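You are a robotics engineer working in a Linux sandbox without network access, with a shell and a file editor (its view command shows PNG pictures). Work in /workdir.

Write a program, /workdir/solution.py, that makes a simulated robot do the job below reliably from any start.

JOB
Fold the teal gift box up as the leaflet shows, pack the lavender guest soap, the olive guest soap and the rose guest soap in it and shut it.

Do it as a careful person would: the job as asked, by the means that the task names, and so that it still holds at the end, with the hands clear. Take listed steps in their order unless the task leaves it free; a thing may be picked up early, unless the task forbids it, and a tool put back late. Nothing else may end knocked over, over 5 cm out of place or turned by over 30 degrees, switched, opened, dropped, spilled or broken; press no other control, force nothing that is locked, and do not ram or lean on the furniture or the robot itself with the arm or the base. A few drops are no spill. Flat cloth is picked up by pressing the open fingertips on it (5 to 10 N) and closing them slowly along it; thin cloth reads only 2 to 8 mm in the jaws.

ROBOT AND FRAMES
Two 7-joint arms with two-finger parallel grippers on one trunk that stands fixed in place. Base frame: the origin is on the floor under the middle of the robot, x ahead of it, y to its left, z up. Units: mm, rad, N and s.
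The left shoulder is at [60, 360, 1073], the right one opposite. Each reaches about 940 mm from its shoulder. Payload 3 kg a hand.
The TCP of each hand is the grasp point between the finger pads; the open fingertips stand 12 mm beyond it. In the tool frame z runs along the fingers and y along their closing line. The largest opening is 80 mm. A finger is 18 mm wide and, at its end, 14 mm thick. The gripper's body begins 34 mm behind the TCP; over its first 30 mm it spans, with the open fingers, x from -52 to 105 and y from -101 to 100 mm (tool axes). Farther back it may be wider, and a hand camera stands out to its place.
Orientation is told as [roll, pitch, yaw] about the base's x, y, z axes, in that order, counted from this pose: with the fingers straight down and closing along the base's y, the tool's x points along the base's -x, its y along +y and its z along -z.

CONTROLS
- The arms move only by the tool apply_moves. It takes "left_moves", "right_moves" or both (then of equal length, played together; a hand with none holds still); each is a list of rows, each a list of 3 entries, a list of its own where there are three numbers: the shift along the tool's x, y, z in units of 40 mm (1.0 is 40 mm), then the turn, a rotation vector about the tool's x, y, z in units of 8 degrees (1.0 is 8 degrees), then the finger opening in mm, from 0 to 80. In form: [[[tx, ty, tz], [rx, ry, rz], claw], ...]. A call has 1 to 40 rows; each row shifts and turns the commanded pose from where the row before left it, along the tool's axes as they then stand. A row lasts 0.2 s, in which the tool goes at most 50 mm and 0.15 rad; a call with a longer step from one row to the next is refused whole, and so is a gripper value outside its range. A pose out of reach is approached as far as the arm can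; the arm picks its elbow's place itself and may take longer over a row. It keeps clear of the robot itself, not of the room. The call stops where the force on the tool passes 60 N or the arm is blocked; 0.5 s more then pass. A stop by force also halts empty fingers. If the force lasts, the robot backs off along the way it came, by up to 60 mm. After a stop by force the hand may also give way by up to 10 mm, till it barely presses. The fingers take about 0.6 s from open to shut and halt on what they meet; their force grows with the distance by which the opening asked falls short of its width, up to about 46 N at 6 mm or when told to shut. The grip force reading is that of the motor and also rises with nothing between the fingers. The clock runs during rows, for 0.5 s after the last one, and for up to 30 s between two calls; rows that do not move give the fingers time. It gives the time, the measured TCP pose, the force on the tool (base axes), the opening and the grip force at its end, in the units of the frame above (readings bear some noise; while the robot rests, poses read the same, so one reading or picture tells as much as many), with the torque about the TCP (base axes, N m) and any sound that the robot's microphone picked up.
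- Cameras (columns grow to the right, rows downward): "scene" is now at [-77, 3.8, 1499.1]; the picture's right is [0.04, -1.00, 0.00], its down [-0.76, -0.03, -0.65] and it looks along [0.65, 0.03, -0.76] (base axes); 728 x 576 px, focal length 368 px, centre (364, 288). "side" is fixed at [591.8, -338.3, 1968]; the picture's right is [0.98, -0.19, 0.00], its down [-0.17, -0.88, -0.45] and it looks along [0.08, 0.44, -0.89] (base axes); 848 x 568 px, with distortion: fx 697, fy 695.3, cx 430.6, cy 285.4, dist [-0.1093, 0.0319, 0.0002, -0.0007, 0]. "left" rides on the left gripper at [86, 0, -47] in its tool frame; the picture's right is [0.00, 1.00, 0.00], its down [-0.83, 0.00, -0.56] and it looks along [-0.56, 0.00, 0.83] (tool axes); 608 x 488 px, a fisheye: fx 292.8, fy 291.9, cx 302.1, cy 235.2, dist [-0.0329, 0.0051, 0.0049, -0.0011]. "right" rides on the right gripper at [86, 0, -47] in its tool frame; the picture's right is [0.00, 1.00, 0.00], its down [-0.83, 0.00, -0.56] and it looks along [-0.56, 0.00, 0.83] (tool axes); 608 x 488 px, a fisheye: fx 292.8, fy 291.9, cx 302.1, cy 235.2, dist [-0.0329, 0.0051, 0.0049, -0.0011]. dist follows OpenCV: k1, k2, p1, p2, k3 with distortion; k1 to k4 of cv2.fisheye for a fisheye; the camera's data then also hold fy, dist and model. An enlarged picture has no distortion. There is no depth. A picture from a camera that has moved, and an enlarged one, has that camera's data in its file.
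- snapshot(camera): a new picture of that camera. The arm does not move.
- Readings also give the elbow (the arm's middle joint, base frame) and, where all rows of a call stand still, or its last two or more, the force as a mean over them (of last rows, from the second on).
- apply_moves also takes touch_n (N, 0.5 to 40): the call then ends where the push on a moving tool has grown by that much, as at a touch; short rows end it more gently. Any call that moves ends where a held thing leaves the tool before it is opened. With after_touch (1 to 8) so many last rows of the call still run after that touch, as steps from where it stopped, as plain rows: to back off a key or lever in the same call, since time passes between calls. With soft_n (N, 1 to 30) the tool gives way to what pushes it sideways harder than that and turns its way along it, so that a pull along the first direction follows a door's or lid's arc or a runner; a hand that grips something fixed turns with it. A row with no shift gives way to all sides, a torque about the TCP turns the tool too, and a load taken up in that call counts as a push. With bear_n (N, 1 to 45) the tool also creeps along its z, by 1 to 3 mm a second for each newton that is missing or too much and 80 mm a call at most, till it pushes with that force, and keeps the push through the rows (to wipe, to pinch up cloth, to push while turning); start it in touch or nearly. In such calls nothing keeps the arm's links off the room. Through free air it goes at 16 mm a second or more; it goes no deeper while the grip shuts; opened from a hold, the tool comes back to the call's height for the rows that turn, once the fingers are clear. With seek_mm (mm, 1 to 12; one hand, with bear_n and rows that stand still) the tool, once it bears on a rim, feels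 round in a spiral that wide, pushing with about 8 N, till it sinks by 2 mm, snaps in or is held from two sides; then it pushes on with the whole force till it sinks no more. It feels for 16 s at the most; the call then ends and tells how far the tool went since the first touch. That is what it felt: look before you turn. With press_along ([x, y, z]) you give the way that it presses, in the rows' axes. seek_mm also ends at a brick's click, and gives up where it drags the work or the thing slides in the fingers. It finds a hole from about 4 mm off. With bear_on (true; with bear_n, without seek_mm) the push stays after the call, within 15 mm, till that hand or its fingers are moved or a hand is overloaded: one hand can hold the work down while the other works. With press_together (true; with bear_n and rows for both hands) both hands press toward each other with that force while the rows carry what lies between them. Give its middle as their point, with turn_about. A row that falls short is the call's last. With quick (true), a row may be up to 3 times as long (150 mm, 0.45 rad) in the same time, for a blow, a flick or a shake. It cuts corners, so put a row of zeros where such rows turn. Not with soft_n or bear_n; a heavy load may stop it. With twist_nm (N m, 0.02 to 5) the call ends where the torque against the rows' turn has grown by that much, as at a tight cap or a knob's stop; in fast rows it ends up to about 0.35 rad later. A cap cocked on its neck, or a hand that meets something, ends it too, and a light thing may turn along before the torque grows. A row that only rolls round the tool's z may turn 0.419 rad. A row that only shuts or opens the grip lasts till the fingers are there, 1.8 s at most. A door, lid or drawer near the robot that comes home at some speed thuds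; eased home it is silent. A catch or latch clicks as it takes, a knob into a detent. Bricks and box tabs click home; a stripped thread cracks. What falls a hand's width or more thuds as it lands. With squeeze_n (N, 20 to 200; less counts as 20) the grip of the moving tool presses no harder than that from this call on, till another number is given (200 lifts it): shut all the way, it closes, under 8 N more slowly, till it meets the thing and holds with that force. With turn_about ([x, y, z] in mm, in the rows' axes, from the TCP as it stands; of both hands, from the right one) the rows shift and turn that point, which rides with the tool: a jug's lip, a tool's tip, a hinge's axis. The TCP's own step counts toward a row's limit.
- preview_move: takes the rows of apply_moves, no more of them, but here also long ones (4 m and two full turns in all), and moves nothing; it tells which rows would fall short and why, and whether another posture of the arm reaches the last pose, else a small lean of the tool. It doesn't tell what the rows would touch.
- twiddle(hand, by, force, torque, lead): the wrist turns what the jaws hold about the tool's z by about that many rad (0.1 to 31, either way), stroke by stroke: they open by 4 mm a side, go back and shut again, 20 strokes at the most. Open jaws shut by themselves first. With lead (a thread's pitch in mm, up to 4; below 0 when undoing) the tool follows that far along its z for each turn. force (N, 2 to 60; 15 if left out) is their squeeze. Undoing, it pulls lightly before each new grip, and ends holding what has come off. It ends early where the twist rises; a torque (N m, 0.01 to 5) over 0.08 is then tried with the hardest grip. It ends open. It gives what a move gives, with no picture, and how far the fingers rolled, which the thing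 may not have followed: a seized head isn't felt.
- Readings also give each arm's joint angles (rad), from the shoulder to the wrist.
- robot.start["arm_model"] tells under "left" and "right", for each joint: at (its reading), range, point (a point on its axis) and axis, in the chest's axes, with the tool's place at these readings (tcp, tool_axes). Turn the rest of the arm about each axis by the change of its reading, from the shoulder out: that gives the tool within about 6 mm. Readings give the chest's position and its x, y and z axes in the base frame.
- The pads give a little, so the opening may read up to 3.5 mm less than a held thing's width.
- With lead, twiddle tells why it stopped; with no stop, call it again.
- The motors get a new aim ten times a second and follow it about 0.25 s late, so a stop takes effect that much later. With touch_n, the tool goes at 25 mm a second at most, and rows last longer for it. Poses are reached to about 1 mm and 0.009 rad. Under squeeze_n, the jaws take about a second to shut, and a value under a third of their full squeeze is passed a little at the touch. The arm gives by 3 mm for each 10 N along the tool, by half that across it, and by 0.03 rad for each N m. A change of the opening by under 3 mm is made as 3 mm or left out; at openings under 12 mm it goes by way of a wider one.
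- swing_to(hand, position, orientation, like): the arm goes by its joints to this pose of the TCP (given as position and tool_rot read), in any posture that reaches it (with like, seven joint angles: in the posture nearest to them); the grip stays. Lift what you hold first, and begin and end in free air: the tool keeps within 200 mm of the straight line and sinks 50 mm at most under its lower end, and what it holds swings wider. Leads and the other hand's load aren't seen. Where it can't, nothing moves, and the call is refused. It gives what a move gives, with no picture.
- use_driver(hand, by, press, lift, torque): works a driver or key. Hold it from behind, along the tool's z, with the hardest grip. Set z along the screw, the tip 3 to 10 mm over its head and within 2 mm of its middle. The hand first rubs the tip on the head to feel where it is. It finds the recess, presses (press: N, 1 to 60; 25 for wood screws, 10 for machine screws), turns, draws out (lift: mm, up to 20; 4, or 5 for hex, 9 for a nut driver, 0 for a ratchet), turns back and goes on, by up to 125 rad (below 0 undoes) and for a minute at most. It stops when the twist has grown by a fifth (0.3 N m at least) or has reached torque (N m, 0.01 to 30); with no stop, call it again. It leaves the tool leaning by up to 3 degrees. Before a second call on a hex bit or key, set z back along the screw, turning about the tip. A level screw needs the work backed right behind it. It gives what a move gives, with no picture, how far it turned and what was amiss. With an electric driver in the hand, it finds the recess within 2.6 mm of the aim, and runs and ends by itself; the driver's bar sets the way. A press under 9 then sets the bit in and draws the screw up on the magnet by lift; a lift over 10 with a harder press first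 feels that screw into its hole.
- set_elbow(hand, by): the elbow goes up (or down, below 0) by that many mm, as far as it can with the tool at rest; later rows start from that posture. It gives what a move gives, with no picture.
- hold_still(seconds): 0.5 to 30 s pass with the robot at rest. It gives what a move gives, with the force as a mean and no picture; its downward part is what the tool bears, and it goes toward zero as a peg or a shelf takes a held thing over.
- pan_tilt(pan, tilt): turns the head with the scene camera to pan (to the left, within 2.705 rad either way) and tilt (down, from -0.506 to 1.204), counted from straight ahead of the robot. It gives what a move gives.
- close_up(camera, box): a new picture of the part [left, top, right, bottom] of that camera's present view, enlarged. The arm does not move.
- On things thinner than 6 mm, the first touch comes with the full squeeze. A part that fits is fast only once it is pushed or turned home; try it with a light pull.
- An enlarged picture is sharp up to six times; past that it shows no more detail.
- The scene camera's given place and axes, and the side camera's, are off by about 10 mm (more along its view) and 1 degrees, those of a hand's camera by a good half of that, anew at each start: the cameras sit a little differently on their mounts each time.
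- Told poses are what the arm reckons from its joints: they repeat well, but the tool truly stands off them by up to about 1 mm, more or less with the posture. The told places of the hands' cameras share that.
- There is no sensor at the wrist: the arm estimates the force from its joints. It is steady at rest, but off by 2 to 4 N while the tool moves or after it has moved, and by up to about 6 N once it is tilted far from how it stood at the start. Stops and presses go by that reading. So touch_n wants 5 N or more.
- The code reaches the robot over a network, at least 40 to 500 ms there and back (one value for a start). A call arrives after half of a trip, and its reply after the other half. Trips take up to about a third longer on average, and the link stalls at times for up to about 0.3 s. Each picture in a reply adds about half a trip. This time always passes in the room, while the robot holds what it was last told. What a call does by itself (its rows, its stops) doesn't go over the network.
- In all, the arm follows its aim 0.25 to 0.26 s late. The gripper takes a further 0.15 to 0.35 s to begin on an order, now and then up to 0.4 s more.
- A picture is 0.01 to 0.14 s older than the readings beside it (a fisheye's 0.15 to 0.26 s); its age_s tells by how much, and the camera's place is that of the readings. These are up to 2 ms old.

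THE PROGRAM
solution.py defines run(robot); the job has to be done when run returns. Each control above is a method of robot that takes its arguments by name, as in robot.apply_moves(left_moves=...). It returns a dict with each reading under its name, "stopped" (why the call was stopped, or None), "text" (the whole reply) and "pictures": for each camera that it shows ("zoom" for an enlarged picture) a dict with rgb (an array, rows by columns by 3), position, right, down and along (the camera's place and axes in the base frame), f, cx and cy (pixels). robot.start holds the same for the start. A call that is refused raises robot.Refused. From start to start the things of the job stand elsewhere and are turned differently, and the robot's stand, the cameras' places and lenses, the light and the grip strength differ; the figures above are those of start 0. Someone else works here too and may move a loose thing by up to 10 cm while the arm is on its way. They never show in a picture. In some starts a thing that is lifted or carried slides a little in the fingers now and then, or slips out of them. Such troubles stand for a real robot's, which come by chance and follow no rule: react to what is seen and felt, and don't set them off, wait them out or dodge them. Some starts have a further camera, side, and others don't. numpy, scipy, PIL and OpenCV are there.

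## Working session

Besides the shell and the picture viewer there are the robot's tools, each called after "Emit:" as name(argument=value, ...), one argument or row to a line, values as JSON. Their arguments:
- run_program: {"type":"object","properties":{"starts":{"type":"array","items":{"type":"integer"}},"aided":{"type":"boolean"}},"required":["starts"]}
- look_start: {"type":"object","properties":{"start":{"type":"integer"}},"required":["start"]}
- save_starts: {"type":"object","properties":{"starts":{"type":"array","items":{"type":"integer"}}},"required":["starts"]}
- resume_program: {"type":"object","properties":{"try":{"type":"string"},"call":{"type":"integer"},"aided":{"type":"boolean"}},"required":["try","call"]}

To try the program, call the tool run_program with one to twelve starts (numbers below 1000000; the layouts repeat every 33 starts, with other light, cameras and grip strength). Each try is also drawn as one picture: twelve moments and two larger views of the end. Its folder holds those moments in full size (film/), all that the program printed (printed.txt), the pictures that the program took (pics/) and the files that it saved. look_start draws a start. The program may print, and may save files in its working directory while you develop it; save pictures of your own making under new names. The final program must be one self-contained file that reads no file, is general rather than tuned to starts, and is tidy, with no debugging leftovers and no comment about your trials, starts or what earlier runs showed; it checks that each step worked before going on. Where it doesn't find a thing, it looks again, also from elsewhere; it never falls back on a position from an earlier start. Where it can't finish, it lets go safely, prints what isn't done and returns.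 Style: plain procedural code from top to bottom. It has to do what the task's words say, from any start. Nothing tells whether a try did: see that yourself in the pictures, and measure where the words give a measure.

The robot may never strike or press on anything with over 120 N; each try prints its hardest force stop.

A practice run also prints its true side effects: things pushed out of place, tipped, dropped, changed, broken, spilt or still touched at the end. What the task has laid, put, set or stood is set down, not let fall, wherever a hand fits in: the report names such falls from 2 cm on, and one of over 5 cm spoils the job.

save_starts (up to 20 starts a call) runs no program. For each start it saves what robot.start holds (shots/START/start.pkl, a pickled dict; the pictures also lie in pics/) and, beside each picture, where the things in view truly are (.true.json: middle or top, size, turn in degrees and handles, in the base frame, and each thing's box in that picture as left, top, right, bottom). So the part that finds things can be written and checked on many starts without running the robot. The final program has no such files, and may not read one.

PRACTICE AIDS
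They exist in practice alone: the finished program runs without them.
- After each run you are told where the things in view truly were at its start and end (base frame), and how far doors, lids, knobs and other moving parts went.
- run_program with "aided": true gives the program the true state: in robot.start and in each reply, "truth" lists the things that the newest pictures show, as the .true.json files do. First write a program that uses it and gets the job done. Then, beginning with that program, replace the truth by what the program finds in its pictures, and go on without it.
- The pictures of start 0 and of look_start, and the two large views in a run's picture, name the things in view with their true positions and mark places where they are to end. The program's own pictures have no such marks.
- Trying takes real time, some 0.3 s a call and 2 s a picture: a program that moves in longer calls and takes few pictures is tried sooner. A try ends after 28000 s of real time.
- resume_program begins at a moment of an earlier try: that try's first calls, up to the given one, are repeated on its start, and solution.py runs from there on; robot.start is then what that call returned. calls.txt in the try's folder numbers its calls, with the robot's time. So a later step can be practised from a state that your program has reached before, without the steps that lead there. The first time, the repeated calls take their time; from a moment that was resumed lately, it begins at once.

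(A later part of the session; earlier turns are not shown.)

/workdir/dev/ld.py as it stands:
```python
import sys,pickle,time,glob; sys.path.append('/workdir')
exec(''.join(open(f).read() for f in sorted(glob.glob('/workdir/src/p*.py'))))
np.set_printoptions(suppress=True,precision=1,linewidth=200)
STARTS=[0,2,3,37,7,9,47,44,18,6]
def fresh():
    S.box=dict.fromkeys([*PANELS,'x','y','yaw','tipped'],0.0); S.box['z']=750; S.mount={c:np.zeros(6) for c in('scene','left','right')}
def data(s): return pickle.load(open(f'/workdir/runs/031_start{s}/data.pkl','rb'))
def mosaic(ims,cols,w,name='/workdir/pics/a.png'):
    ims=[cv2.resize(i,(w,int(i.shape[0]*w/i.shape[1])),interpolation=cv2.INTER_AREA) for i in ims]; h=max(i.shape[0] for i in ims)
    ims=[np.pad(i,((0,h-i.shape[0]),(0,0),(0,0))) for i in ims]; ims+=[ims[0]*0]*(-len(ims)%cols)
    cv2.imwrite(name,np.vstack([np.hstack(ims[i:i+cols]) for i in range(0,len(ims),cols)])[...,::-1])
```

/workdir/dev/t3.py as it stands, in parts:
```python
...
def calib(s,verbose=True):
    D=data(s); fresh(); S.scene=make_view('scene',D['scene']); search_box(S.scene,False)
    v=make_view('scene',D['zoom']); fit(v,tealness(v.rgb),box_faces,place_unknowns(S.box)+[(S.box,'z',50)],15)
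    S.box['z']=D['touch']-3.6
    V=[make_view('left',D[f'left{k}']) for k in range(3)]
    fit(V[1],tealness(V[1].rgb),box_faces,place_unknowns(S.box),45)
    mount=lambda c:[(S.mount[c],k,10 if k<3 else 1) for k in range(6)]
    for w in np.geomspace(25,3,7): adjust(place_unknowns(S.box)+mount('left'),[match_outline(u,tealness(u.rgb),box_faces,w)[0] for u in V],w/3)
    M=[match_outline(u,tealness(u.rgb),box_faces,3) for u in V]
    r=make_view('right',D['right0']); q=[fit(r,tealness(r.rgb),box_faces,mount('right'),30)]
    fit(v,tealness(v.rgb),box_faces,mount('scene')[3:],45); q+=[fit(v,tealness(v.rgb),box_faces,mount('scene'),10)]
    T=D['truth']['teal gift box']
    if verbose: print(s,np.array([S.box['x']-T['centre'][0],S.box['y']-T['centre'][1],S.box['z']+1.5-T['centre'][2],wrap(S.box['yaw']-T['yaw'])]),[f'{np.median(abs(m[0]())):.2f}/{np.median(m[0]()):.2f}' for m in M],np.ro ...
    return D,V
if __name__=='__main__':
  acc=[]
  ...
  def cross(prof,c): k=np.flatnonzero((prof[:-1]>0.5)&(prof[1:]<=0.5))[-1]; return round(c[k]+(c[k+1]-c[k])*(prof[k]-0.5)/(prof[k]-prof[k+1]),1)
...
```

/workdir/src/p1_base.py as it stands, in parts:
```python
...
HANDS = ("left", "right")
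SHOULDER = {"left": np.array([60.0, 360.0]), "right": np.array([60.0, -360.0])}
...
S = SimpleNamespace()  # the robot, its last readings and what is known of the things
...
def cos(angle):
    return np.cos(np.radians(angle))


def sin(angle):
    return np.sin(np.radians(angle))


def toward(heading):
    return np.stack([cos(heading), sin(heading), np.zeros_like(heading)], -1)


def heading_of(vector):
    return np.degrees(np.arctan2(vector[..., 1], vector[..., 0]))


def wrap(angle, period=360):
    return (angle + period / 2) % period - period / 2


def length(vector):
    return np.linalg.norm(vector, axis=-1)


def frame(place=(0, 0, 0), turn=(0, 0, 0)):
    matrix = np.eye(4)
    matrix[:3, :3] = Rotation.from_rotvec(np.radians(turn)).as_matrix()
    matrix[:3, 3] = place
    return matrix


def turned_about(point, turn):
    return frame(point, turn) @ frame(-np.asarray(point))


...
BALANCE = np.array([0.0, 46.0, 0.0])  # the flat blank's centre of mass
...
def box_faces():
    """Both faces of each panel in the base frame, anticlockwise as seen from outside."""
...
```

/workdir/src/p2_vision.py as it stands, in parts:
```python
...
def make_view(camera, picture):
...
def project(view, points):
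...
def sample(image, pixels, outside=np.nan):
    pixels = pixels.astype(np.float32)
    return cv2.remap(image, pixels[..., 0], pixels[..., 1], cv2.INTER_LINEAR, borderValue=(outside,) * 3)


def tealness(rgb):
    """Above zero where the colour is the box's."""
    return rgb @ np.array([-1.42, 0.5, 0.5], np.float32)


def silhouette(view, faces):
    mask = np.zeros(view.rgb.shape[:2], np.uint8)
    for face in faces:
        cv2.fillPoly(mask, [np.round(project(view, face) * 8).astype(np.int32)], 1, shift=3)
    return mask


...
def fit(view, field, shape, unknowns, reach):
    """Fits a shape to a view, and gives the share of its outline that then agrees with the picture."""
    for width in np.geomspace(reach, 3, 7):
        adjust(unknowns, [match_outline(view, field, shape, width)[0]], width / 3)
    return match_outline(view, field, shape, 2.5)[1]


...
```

View /workdir/pics/a.png

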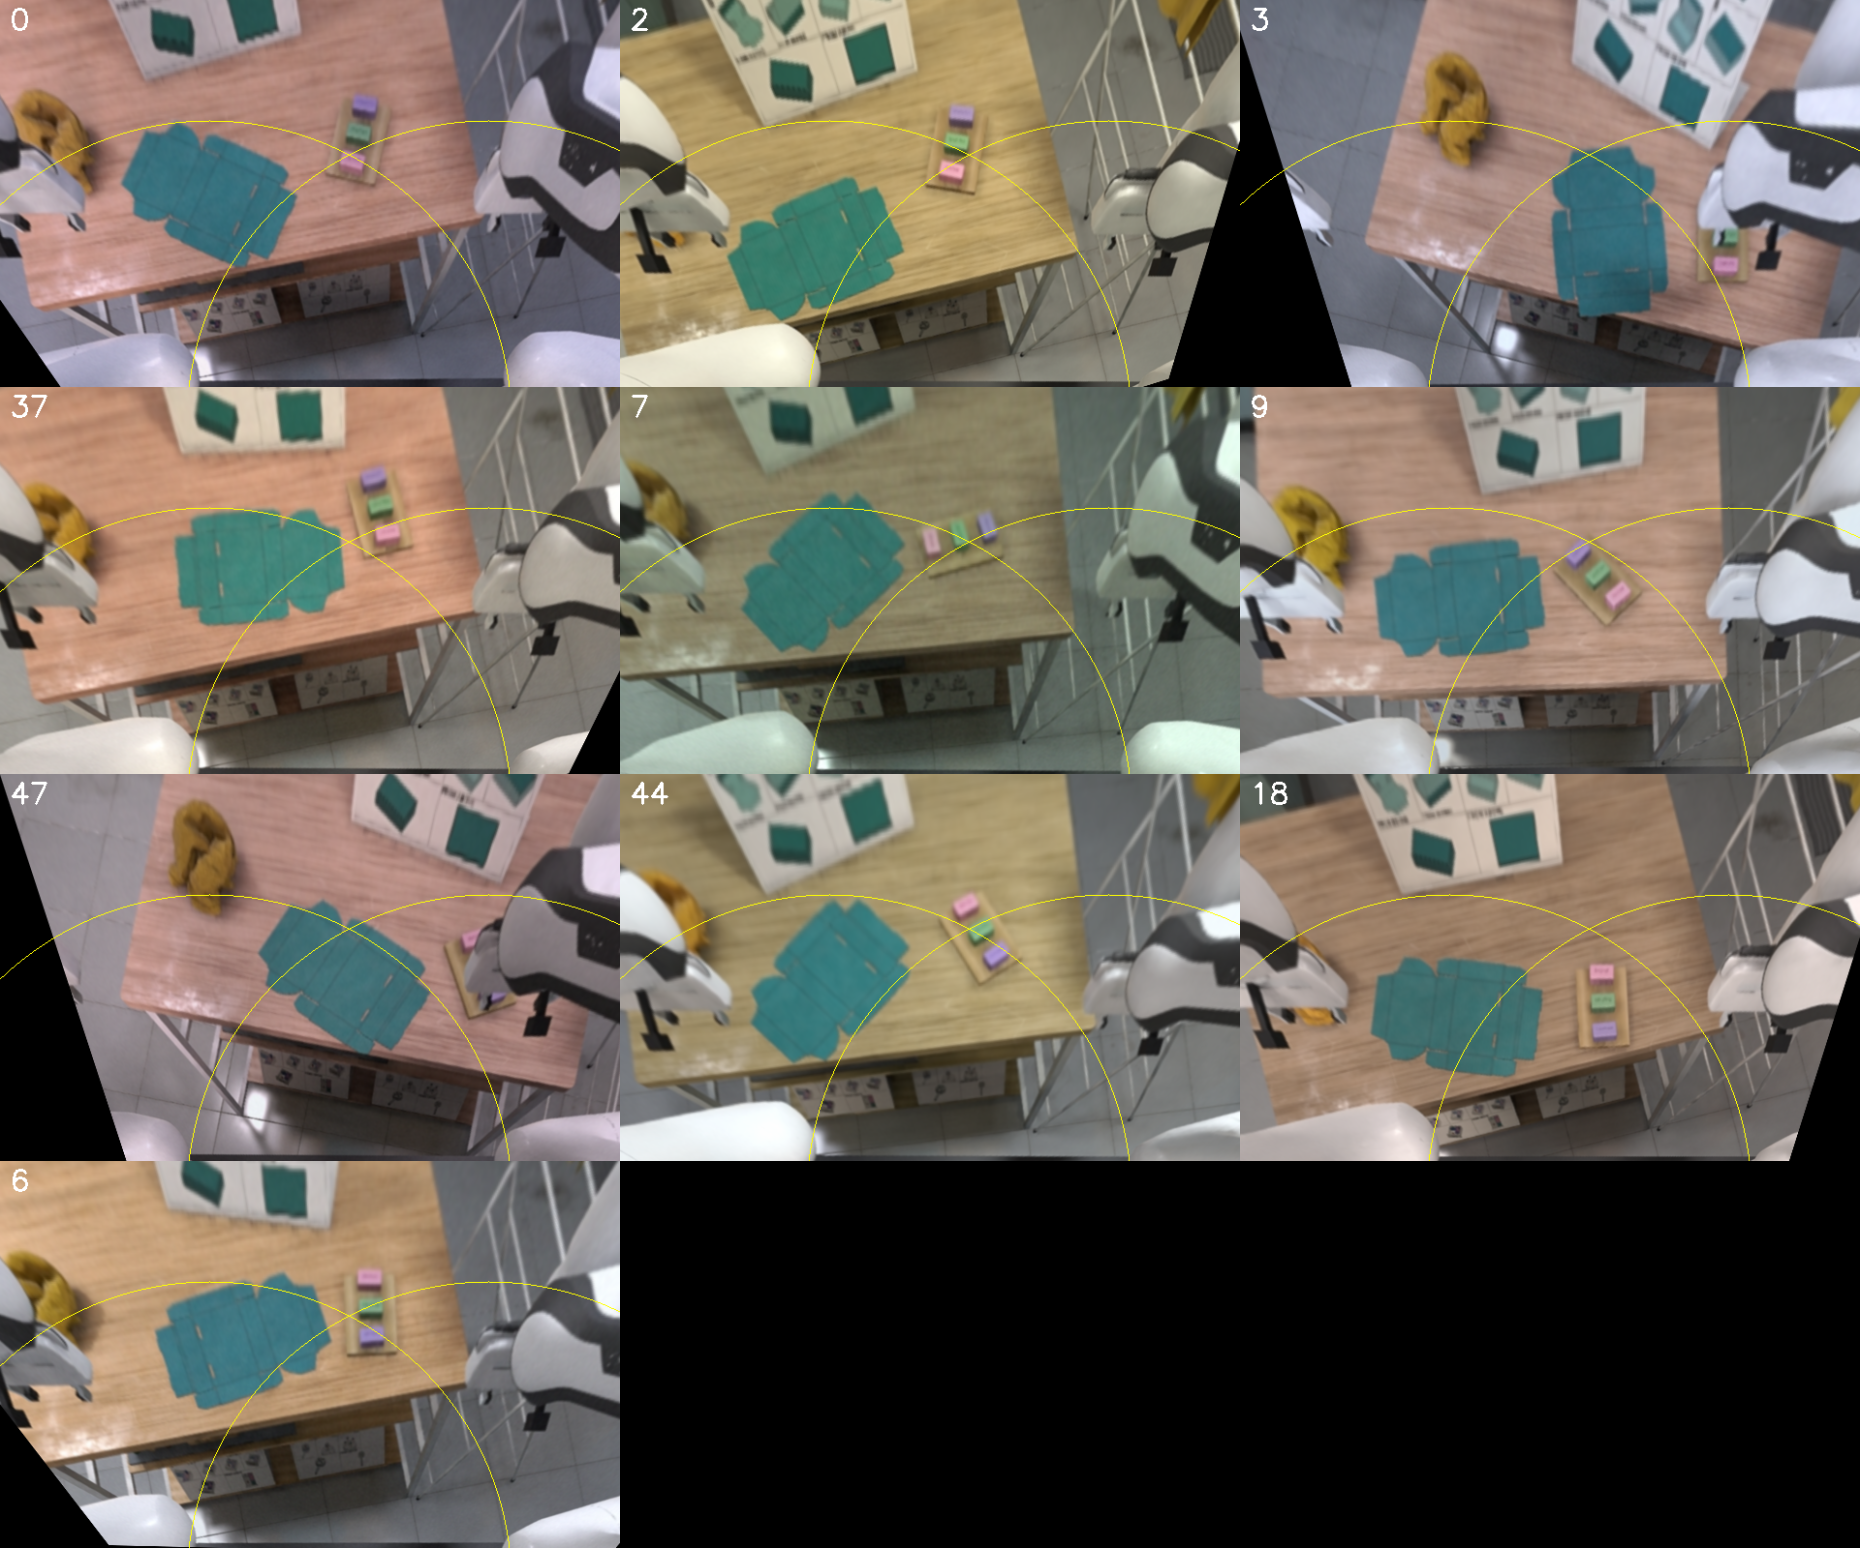

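```bash
cd /workdir && cat > src/p3_table.py <<'E'
# ---------------------------------------------------------------- room on the table

CELL = 5
MAP_CORNER = np.array([100, -800])
MAP_SIZE = (220, 360)


def distance_from(mask):
    return cv2.distanceTransform((~mask).astype(np.uint8), cv2.DIST_L2, 5) * CELL


def map_table():
    """Maps how far each place lies inside the table's edge, and how far from the other things on it."""
    cells = MAP_CORNER + CELL * np.indices(MAP_SIZE).T
    pixels = project(S.scene, np.insert(cells.astype(float), 2, S.box["z"], -1))
    from_box = distance_from(sample(silhouette(S.scene, box_faces()), pixels, 0) > 0)
    colour = np.log(cv2.blur(sample(S.scene.rgb, pixels, 0), (3, 3)) + 1)
    colour -= np.median(colour[(from_box > 15) & (from_box < 60)], 0)
    shade = colour.mean(-1)
    bare = (length(colour - shade[..., None]) < 0.12) & (shade > -0.35) | (from_box < 15)
    bare = cv2.morphologyEx(bare.astype(np.uint8), cv2.MORPH_OPEN, np.ones((9, 9)))
    labels = cv2.connectedComponents(bare, connectivity=4)[1]
    bare = labels == np.median(labels[from_box == 0])
    hull = cv2.convexHull(cv2.findNonZero((bare & (from_box > 25)).astype(np.uint8)))
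    top = cv2.fillConvexPoly(np.zeros(bare.shape, np.uint8), hull, 1) > 0
    S.inside = distance_from(~top) - distance_from(top)
    things = cv2.morphologyEx(((S.inside > 20) & ~bare).astype(np.uint8), cv2.MORPH_OPEN, np.ones((4, 4)))
    S.room = distance_from(things > 0)


def mapped(table_map, points):
    return sample(table_map, (points - MAP_CORNER) / CELL, -100)


E
cat > dev/t4.py <<'E'
exec(open('t3.py').read().split("if __name__")[0])
import os
def setup(s):
    f=f'/workdir/pics/cal{s}.pkl'; D=data(s)
    if not os.path.exists(f):
        D,V=calib(s,False)
        T=D['truth']['teal gift box']; S.box.update(x=T['centre'][0],y=T['centre'][1],yaw=T['yaw'])
        v=make_view('scene',D['zoom']); S.mount['scene'][:]=0
        mount=lambda c:[(S.mount[c],k,10 if k<3 else 1) for k in range(6)]
        fit(v,tealness(v.rgb),box_faces,mount('scene')[3:],45); fit(v,tealness(v.rgb),box_faces,mount('scene'),10)
        pickle.dump((S.box,S.mount),open(f,'wb'))
    S.box,S.mount=pickle.load(open(f,'rb')); S.scene=make_view('scene',D['scene']); return D
def topview():
    xs=np.arange(1150,150,-2.5); ys=np.arange(900,-700,-2.5); xx,yy=np.meshgrid(xs,ys,indexing='ij'); P=np.stack([xx,yy,xx*0+S.box['z']],-1)
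    im=sample(S.scene.rgb,project(S.scene,P),0).astype(np.uint8)
    im[abs(mapped(S.inside,P[...,:2]))<5]=255,0,0; im[abs(mapped(S.room,P[...,:2])-5)<2.5]=0,0,255
    return im
def tpx(p): return np.stack([(900-p[...,1])/2.5,(1150-p[...,0])/2.5],-1).astype(np.int32)
if __name__=='__main__':
    ims=[]
    for s in STARTS:
        setup(s); map_table(); im=topview(); cv2.putText(im,str(s),(10,30),0,1,(255,255,255),2); ims.append(im)
    mosaic(ims,4,450)
E
cd dev && python t4.py; python - <<'E'
import json,glob,pickle,numpy as np
for s in range(20):
    T={}
    for f in glob.glob(f'/workdir/shots/{s}/pics/*.true.json')+glob.glob(f'/workdir/shots/{s+33}/pics/*.true.json'):
        d=json.load(open(f)); d=d if isinstance(d,list) else d.get('things',d)
        for t in d: T[t['name']]=t
    if s==0: print([k for k in T if 'box ' not in k])
    o=[]
    for n in('lavender','olive','rose'):
        t=T.get(n+' guest soap')
        if t:
            c=np.array(t['centre'][:2]); d=[c-[60,y] for y in(360,-360)]; k=int(np.argmin([np.linalg.norm(v) for v in d]))
            o.append(f"{'LR'[k]}{np.linalg.norm(d[k]):.0f}/{abs((t['yaw']-np.degrees(np.arctan2(d[k][1],d[k][0]))+90)%180-90):.0f}")
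    print(s,o,[round(v) for v in T['olive guest soap']['centre']],round(T['olive guest soap']['yaw']))
m=pickle.load(open('/workdir/shots/0/start.pkl','rb'))['arm_model']['left']; print(m)
E
```

```text
['teal gift box', 'lavender guest soap', 'olive guest soap', 'rose guest soap', 'hand towel', 'soap drying board']
0 ['R844/58', 'R786/52', 'R731/45'] [772, -26, 763] 77
1 ['R520/18', 'R544/22', 'R574/26'] [533, -92, 767] -128
2 ['L837/73', 'L769/75', 'L699/76'] [755, 32, 756] 80
3 ['R530/89', 'R458/88', 'R386/84'] [518, -342, 769] 90
4 ['R879/87', 'R807/83', 'R735/80'] [816, -77, 755] 104
5 ['R460/65', 'R524/65', 'R590/65'] [576, -271, 761] -105
6 ['R683/69', 'R750/68', 'R817/67'] [745, -55, 765] -88
7 ['R769/5', 'L759/42', 'L713/35'] [741, 25, 769] 16
8 ['R633/14', 'R657/23', 'R688/31'] [689, -169, 770] -6
9 ['L717/16', 'R673/77', 'R603/79'] [643, -23, 755] 133
10 ['R580/62', 'R515/61', 'R453/60'] [540, -173, 762] 140
11 ['R666/81', 'R738/85', 'L802/35'] [720, -30, 758] -58
12 ['R847/89', 'R776/88', 'R704/84'] [801, -130, 764] 105
13 ['R722/36', 'R770/44', 'R821/50'] [776, -77, 762] -22
14 ['R502/68', 'R571/73', 'R640/78'] [630, -336, 761] -71
15 ['R490/12', 'R506/17', 'R532/22'] [554, -249, 765] -150
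16 ['R495/59', 'R437/51', 'R384/41'] [480, -239, 764] 67
17 ['R492/81', 'R563/80', 'R634/78'] [574, -131, 755] -76
18 ['R520/58', 'R580/59', 'R643/59'] [540, -35, 769] -87
19 ['R666/61', 'R732/66', 'L755/16'] [703, -11, 766] -38
{'at': [0.02758, -0.16668, 0.0754, 2.34118, 0.01571, 0.96848, 0.0946], 'range': [[-2.86234, 2.86234], [-1.72788, 1.72788], [-2.86234, 2.86234], [0.10472, 3.03687], [-2.86234, 2.86234], [-0.57596, 3.12414], [-3.64774, 2.07694]], 'point': [[60.0, 360.0, 0.0], [60.0, 360.0, 0.0], [7.6, 361.4, 311.6], [88.5, 353.0, 325.3], [449.7, 317.9, 175.1], [449.7, 317.9, 175.1], [537.1, 309.7, 67.9]], 'axis': [[0.0, 0.0, -1.0], [0.0275, 0.9996, 0.0], [0.1659, -0.0046, -0.9861], [0.1017, 0.9947, 0.0125], [-0.8195, 0.0767, 0.568], [0.0929, 0.9957, -0.0004], [0.0018, 0.0002, 1.0]], 'slides': [False, False, False, False, False, False, False], 'tcp': [536.9, 309.7, -32.1], 'tool_axes': [[-1.0, -0.0016, 0.0018], [-0.0016, 1.0, -0.0002], [-0.0018, -0.0002, -1.0]]}
```

View /workdir/pics/a.png

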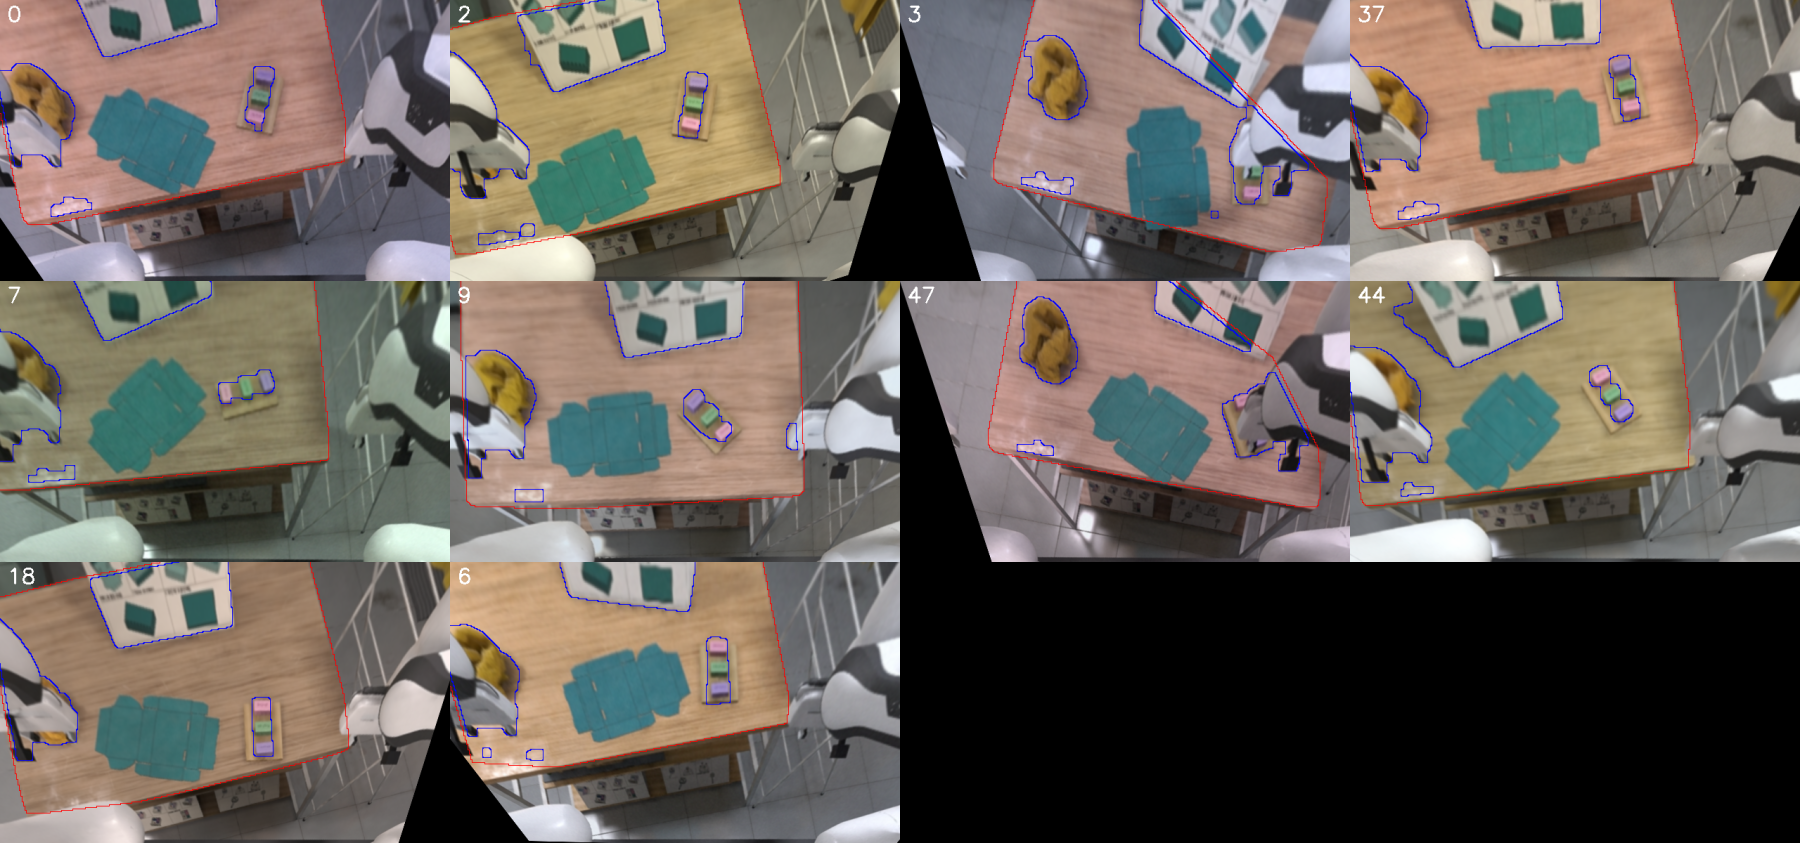

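```bash
cd /workdir && python - <<'E'
s=open('src/p3_table.py').read()
s=s.replace('np.ones((9, 9))','np.ones((13, 13))').replace('np.ones((4, 4))','np.ones((7, 7))')
s=s.replace('''    bare = cv2.morphologyEx(bare.astype(np.uint8), cv2.MORPH_OPEN, np.ones((13, 13)))
    labels = cv2.connectedComponents(bare, connectivity=4)[1]
    bare = labels == np.median(labels[from_box == 0])
    hull = cv2.convexHull(cv2.findNonZero((bare & (from_box > 25)).astype(np.uint8)))
    top = cv2.fillConvexPoly(np.zeros(bare.shape, np.uint8), hull, 1) > 0
    S.inside = distance_from(~top) - distance_from(top)
    things = cv2.morphologyEx(((S.inside > 20) & ~bare).astype(np.uint8), cv2.MORPH_OPEN, np.ones((7, 7)))
    S.room = distance_from(things > 0)
''','''    labels = cv2.connectedComponents(broad_parts(bare, 13), connectivity=4)[1]
    top = ((labels == np.median(labels[from_box == 0])) & (from_box > 50)).astype(np.uint8)
    top = cv2.fillConvexPoly(top, cv2.convexHull(cv2.findNonZero(top)), 1) > 0
    S.inside = distance_from(~top) - distance_from(top)
    S.room = distance_from(broad_parts((S.inside > 20) & ~bare, 6) > 0)
''')
s=s.replace('def map_table','''def broad_parts(mask, width):
    return cv2.morphologyEx(mask.astype(np.uint8), cv2.MORPH_OPEN, np.ones((width, width)))


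def map_table''')
s=s[:s.index('def mapped')]+'''def mapped(table_map, points):
    cells = np.clip((points - MAP_CORNER) / CELL + 0.5, 0, np.array(MAP_SIZE) - 1).astype(int)
    return table_map[cells[..., 1], cells[..., 0]]


def box_place():
    return np.array([S.box["x"], S.box["y"], S.box["yaw"]])


def laid(places, points):
    """Where points of the box's plan lie on the table, for each of its places (x, y, yaw)."""
    x, y, yaw = np.moveaxis(places, -1, 0)[..., None]
    a, b = np.asarray(points).T
    return np.stack([x + a * cos(yaw) - b * sin(yaw), y + a * sin(yaw) + b * cos(yaw)], -1)


def mirrored(points):
    return points + [(-x, y) for x, y in points]


def reach_margin(hand, points):
    distance = length(points - SHOULDER[hand])
    return np.minimum(np.minimum(790 - distance, distance - 300), points[..., 0] - 290)


def table_margin(places, needs):
    """By how many mm each place gives the room and the support that a stage of the work needs."""
    room = mapped(S.room, laid(places, mirrored(needs["room"]))).min(-1) - BOARD_BORDER
    return np.minimum(room, mapped(S.inside, laid(places, mirrored(needs["support"]))).min(-1) - 10)


def merit(places, needs):
    """How well each place suits a stage of the work: about its least margin in mm."""
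    margins = [table_margin(places, needs), np.full(places.shape[:-1], 50)]
    margins += [reach_margin(hand, laid(places, needs[hand])).min(-1) for hand in HANDS]
    between_arms = np.mean([heading_of(places[..., :2] - SHOULDER[hand]) for hand in HANDS], 0)
    askew = wrap(places[..., 2] - between_arms - needs["yaw"])
    return -8 * np.logaddexp.reduce(-np.array(margins) / 8) - (askew / 8) ** 2


def best_place(needs, slid=False):
    """The best place for a stage of the work; where the box is slid there, the way has to be free too."""
    places = np.mgrid[380:860:10, -250:500:10, -20:51:5].reshape(3, -1).T + [0, 0, needs["yaw"]]
    merits = merit(places, needs)
    way = places - box_place()
    way[:, 2] = wrap(way[:, 2])
    if slid:
        for part in (0.2, 0.4, 0.6, 0.8):
            merits += np.minimum(0, table_margin(box_place() + part * way, ON_THE_WAY) - 10) / 2
    return places[np.argmax(merits - length(way) / 100)].astype(float)


def push_result(contact, heading, distance):
    """How a push on a point of the flat blank shifts and turns it, in the box's frame."""
    arm = np.append(contact, 0) - BALANCE
    spin = np.cross(arm, toward(heading)) / FRICTION_RADIUS ** 2
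    travel_of_middle = distance / length(toward(heading) + np.cross(spin, arm))
    turn = np.degrees(spin * travel_of_middle)
    result = frame(travel_of_middle * toward(heading + turn[2] / 2)) @ turned_about(BALANCE, turn)
    return np.append(result[:2, 3], turn[2])


def plan_push(goal):
    """The first of the few pushes that bring the flat blank nearest to a place, or None if none would help."""
    pushes = [(contact, inward, inward + slant, distance)
              for x, y, normal in PUSH_POINTS for contact, inward in (((x, y), normal), ((-x, y), 180 - normal))
              for slant in (-20, 0, 20) for distance in (12, 25, 45, 75, 110)]
    fingers = np.array([contact - 25 * toward(inward)[:2] for contact, inward, _, _ in pushes])
    halves, results = (np.array([push_result(contact, heading, part * distance)
                                 for contact, _, heading, distance in pushes]) for part in (0.5, 1))

    def after(places, changes):
        return np.dstack([laid(places, changes[:, :2]), places[:, 2:] + changes[:, 2]])

    def remaining(places):
        off = places - goal
        return np.hypot(length(off[..., :2]), 2.6 * wrap(off[..., 2]))

    places, spent, firsts = box_place()[None], np.zeros(1), None
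    best = (remaining(places)[0], None)
    for _ in range(7):
        ends = after(places, results)
        margin = np.minimum(table_margin(ends, ON_THE_WAY), table_margin(after(places, halves), ON_THE_WAY))
        starts = laid(places, fingers)
        margin = np.minimum(margin, mapped(S.room, starts) - BOARD_BORDER)
        reach = np.minimum(reach_margin("left", starts), reach_margin("left", starts + ends[..., :2] - places[:, None, :2]))
        costs = (spent[:, None] + 5 + np.maximum(0, 30 - margin) ** 2 / 20 + 1000 * (reach < 10)).ravel()
        ends = ends.reshape(-1, 3)
        order = np.argsort(costs + remaining(ends))[:3000]
        order = order[np.sort(np.unique(np.round(ends[order] / [14, 14, 5]), axis=0, return_index=True)[1])][:100]
        firsts = order if firsts is None else firsts[order // len(pushes)]
        places, spent = ends[order], costs[order]
        best = min(best, (spent[0] + remaining(places)[0], pushes[firsts[0]]), key=lambda plan: plan[0])
    return best[1]


'''
s=s.replace('MAP_SIZE = (220, 360)\n','''MAP_SIZE = (220, 360)
BOARD_BORDER = 45  # the soaps' board, which looks much like the table, reaches this far beyond them
FRICTION_RADIUS = 150
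# Points on the blank's edge to push at, with the heading into the card.
PUSH_POINTS = [(144.4, -35, 180), (144.4, 35, 180), (142.5, -80, 180), (142.5, 78, 180), (132, 183, 180),
               (0, -162.2, 90), (53, -165, 90), (0, 262.7, 270), (58, 262.7, 270)]

# What each stage needs: the box's yaw against the arms' line of approach, and points of the box's plan
# that have to be free, to lie on the table, and to be within reach of each wrist.
BLANK = [(91, -165), (140, -112), (144, -40), (144, 35), (140, 110), (132, 200), (75, 263), (0, 263), (0, -165)]
ON_THE_WAY = {"room": BLANK, "support": [(60, 46), (35, -5), (35, 100)]}
FOR_WALLS = {"yaw": -90, "room": BLANK + [(180, -90), (180, 0), (180, 90), (70, -200)],
             "support": [(50, -38), (96, 0), (96, 220)],
             "left": [(-50, 98), (-165, 90), (-60, -58)], "right": [(65, 0), (150, 90), (60, -185)]}
FOR_WINGS = {"yaw": 90, "room": [(96, -30), (0, -30), (96, 60), (170, 182), (150, 240), (60, 300)],
             "support": [(96, -30), (140, 182), (60, 280)],
             "left": [(0, 70), (150, 182), (60, 290)], "right": [(-40, 143), (-150, 182), (-60, 290)]}
FOR_LID = {"yaw": 0, "room": [(96, -62), (40, -120), (96, 60), (132, 200), (75, 263), (0, 300)],
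           "support": [(96, -62), (92, 222)],
           "left": [(45, 0), (-45, 0), (0, 330)], "right": [(45, 0), (-45, 0), (0, -200)]}
''')
open('src/p3_table.py','w').write(s)
E
cat > dev/t5.py <<'E'
exec(open('t4.py').read().split("\nif __name__")[0])
ims=[]
def draw(im,p,col,pts=None,w=1):
    o=[(91,-165),(94,-118),(143,-118),(143,114),(92,114),(132,165),(132,200),(75,263)] if pts is None else pts; o=o+[(-x,y) for x,y in o[::-1]]
    cv2.polylines(im,[tpx(laid(p,o))],True,col,w)
rng=np.random.default_rng(0)
for s in STARTS:
    setup(s); map_table(); im=topview(); t=time.time(); g=best_place(FOR_WALLS); n=0; worst=99
    while n<20 and merit(box_place(),FOR_WALLS)<min(20,merit(g,FOR_WALLS)-6):
        p=plan_push(g)
        if p is None: break
        r=push_result(p[0],p[2],p[3]); r*=1+rng.normal(size=3)*[.05,.05,.2]; b=box_place(); q=np.append(laid(b,[r[:2]])[0],b[2]+r[2]); S.box.update(x=q[0],y=q[1],yaw=q[2]); draw(im,q,(90,90,90)); n+=1; worst=min(worst,table_margin(q,ON_THE_WAY))
    out=[g,round(float(merit(g,FOR_WALLS))),n,box_place(),round(float(merit(box_place(),FOR_WALLS))),round(float(worst))]; draw(im,box_place(),(255,255,255),w=2)
    for needs,col in((FOR_LID,(255,255,0)),(FOR_WINGS,(0,0,0))):
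        g=best_place(needs,True); S.box.update(x=g[0],y=g[1],yaw=g[2]); out+=[g,round(float(merit(g,needs)))]; draw(im,g,col,[(96,-62),(96,110),(132,165),(132,200),(75,263)],2)
    print(s,*out,round(time.time()-t))
    cv2.putText(im,str(s),(10,30),0,1,(255,255,255),2); ims.append(im[:,:520])
mosaic(ims,4,450)
E
cd dev && python t5.py
```

```text
0 [550. 240. -85.] 30 3 [548.1 247.2 -80.3] 21 70 [580. 180.  10.] -4 [730. 310. 125.] -17 2
2 [500. 280. -80.] 29 7 [500.5 282.2 -80.8] 28 23 [530. 180.   5.] 27 [620. 380. 140.] -7 3
3 [530.  10. -85.] 47 2 [504.8   7.1 -84.5] 34 60 [570. -40.   0.] 49 [730.  50. 100.] 47 1
37 [580. 190. -90.] 43 4 [560.5 196.2 -86.1] 40 51 [620.  90.  10.] 23 [750. 260. 105.] 3 2
7 [530. 280. -80.] 10 8 [530.8 283.7 -80.5] 8 5 [570. 200.   5.] -8 [660. 400. 140.] -51 3
9 [490. 270. -75.] 33 5 [493.  266.6 -76.6] 32 36 [510. 200.   5.] 34 [660. 320. 120.] 23 2
47 [580.  40. -85.] 49 3 [605.3  56.3 -92.7] 48 32 [620. -20.  -5.] 48 [810.  80.  90.] 43 2
44 [520. 220. -80.] 42 7 [523.8 218.  -84.9] 33 35 [570. 150.   5.] 27 [690. 310. 135.] -2 3
18 [530. -40. -85.] 45 4 [503.5 209.  -76.2] -23 19 [480. 250.   5.] 14 [690. 250.  90.] 27 2
6 [570. 250. -95.] 27 4 [574.9 258.  -91.8] 22 25 [590. 190.   0.] -14 [770. 250. 105.] -4 2
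```

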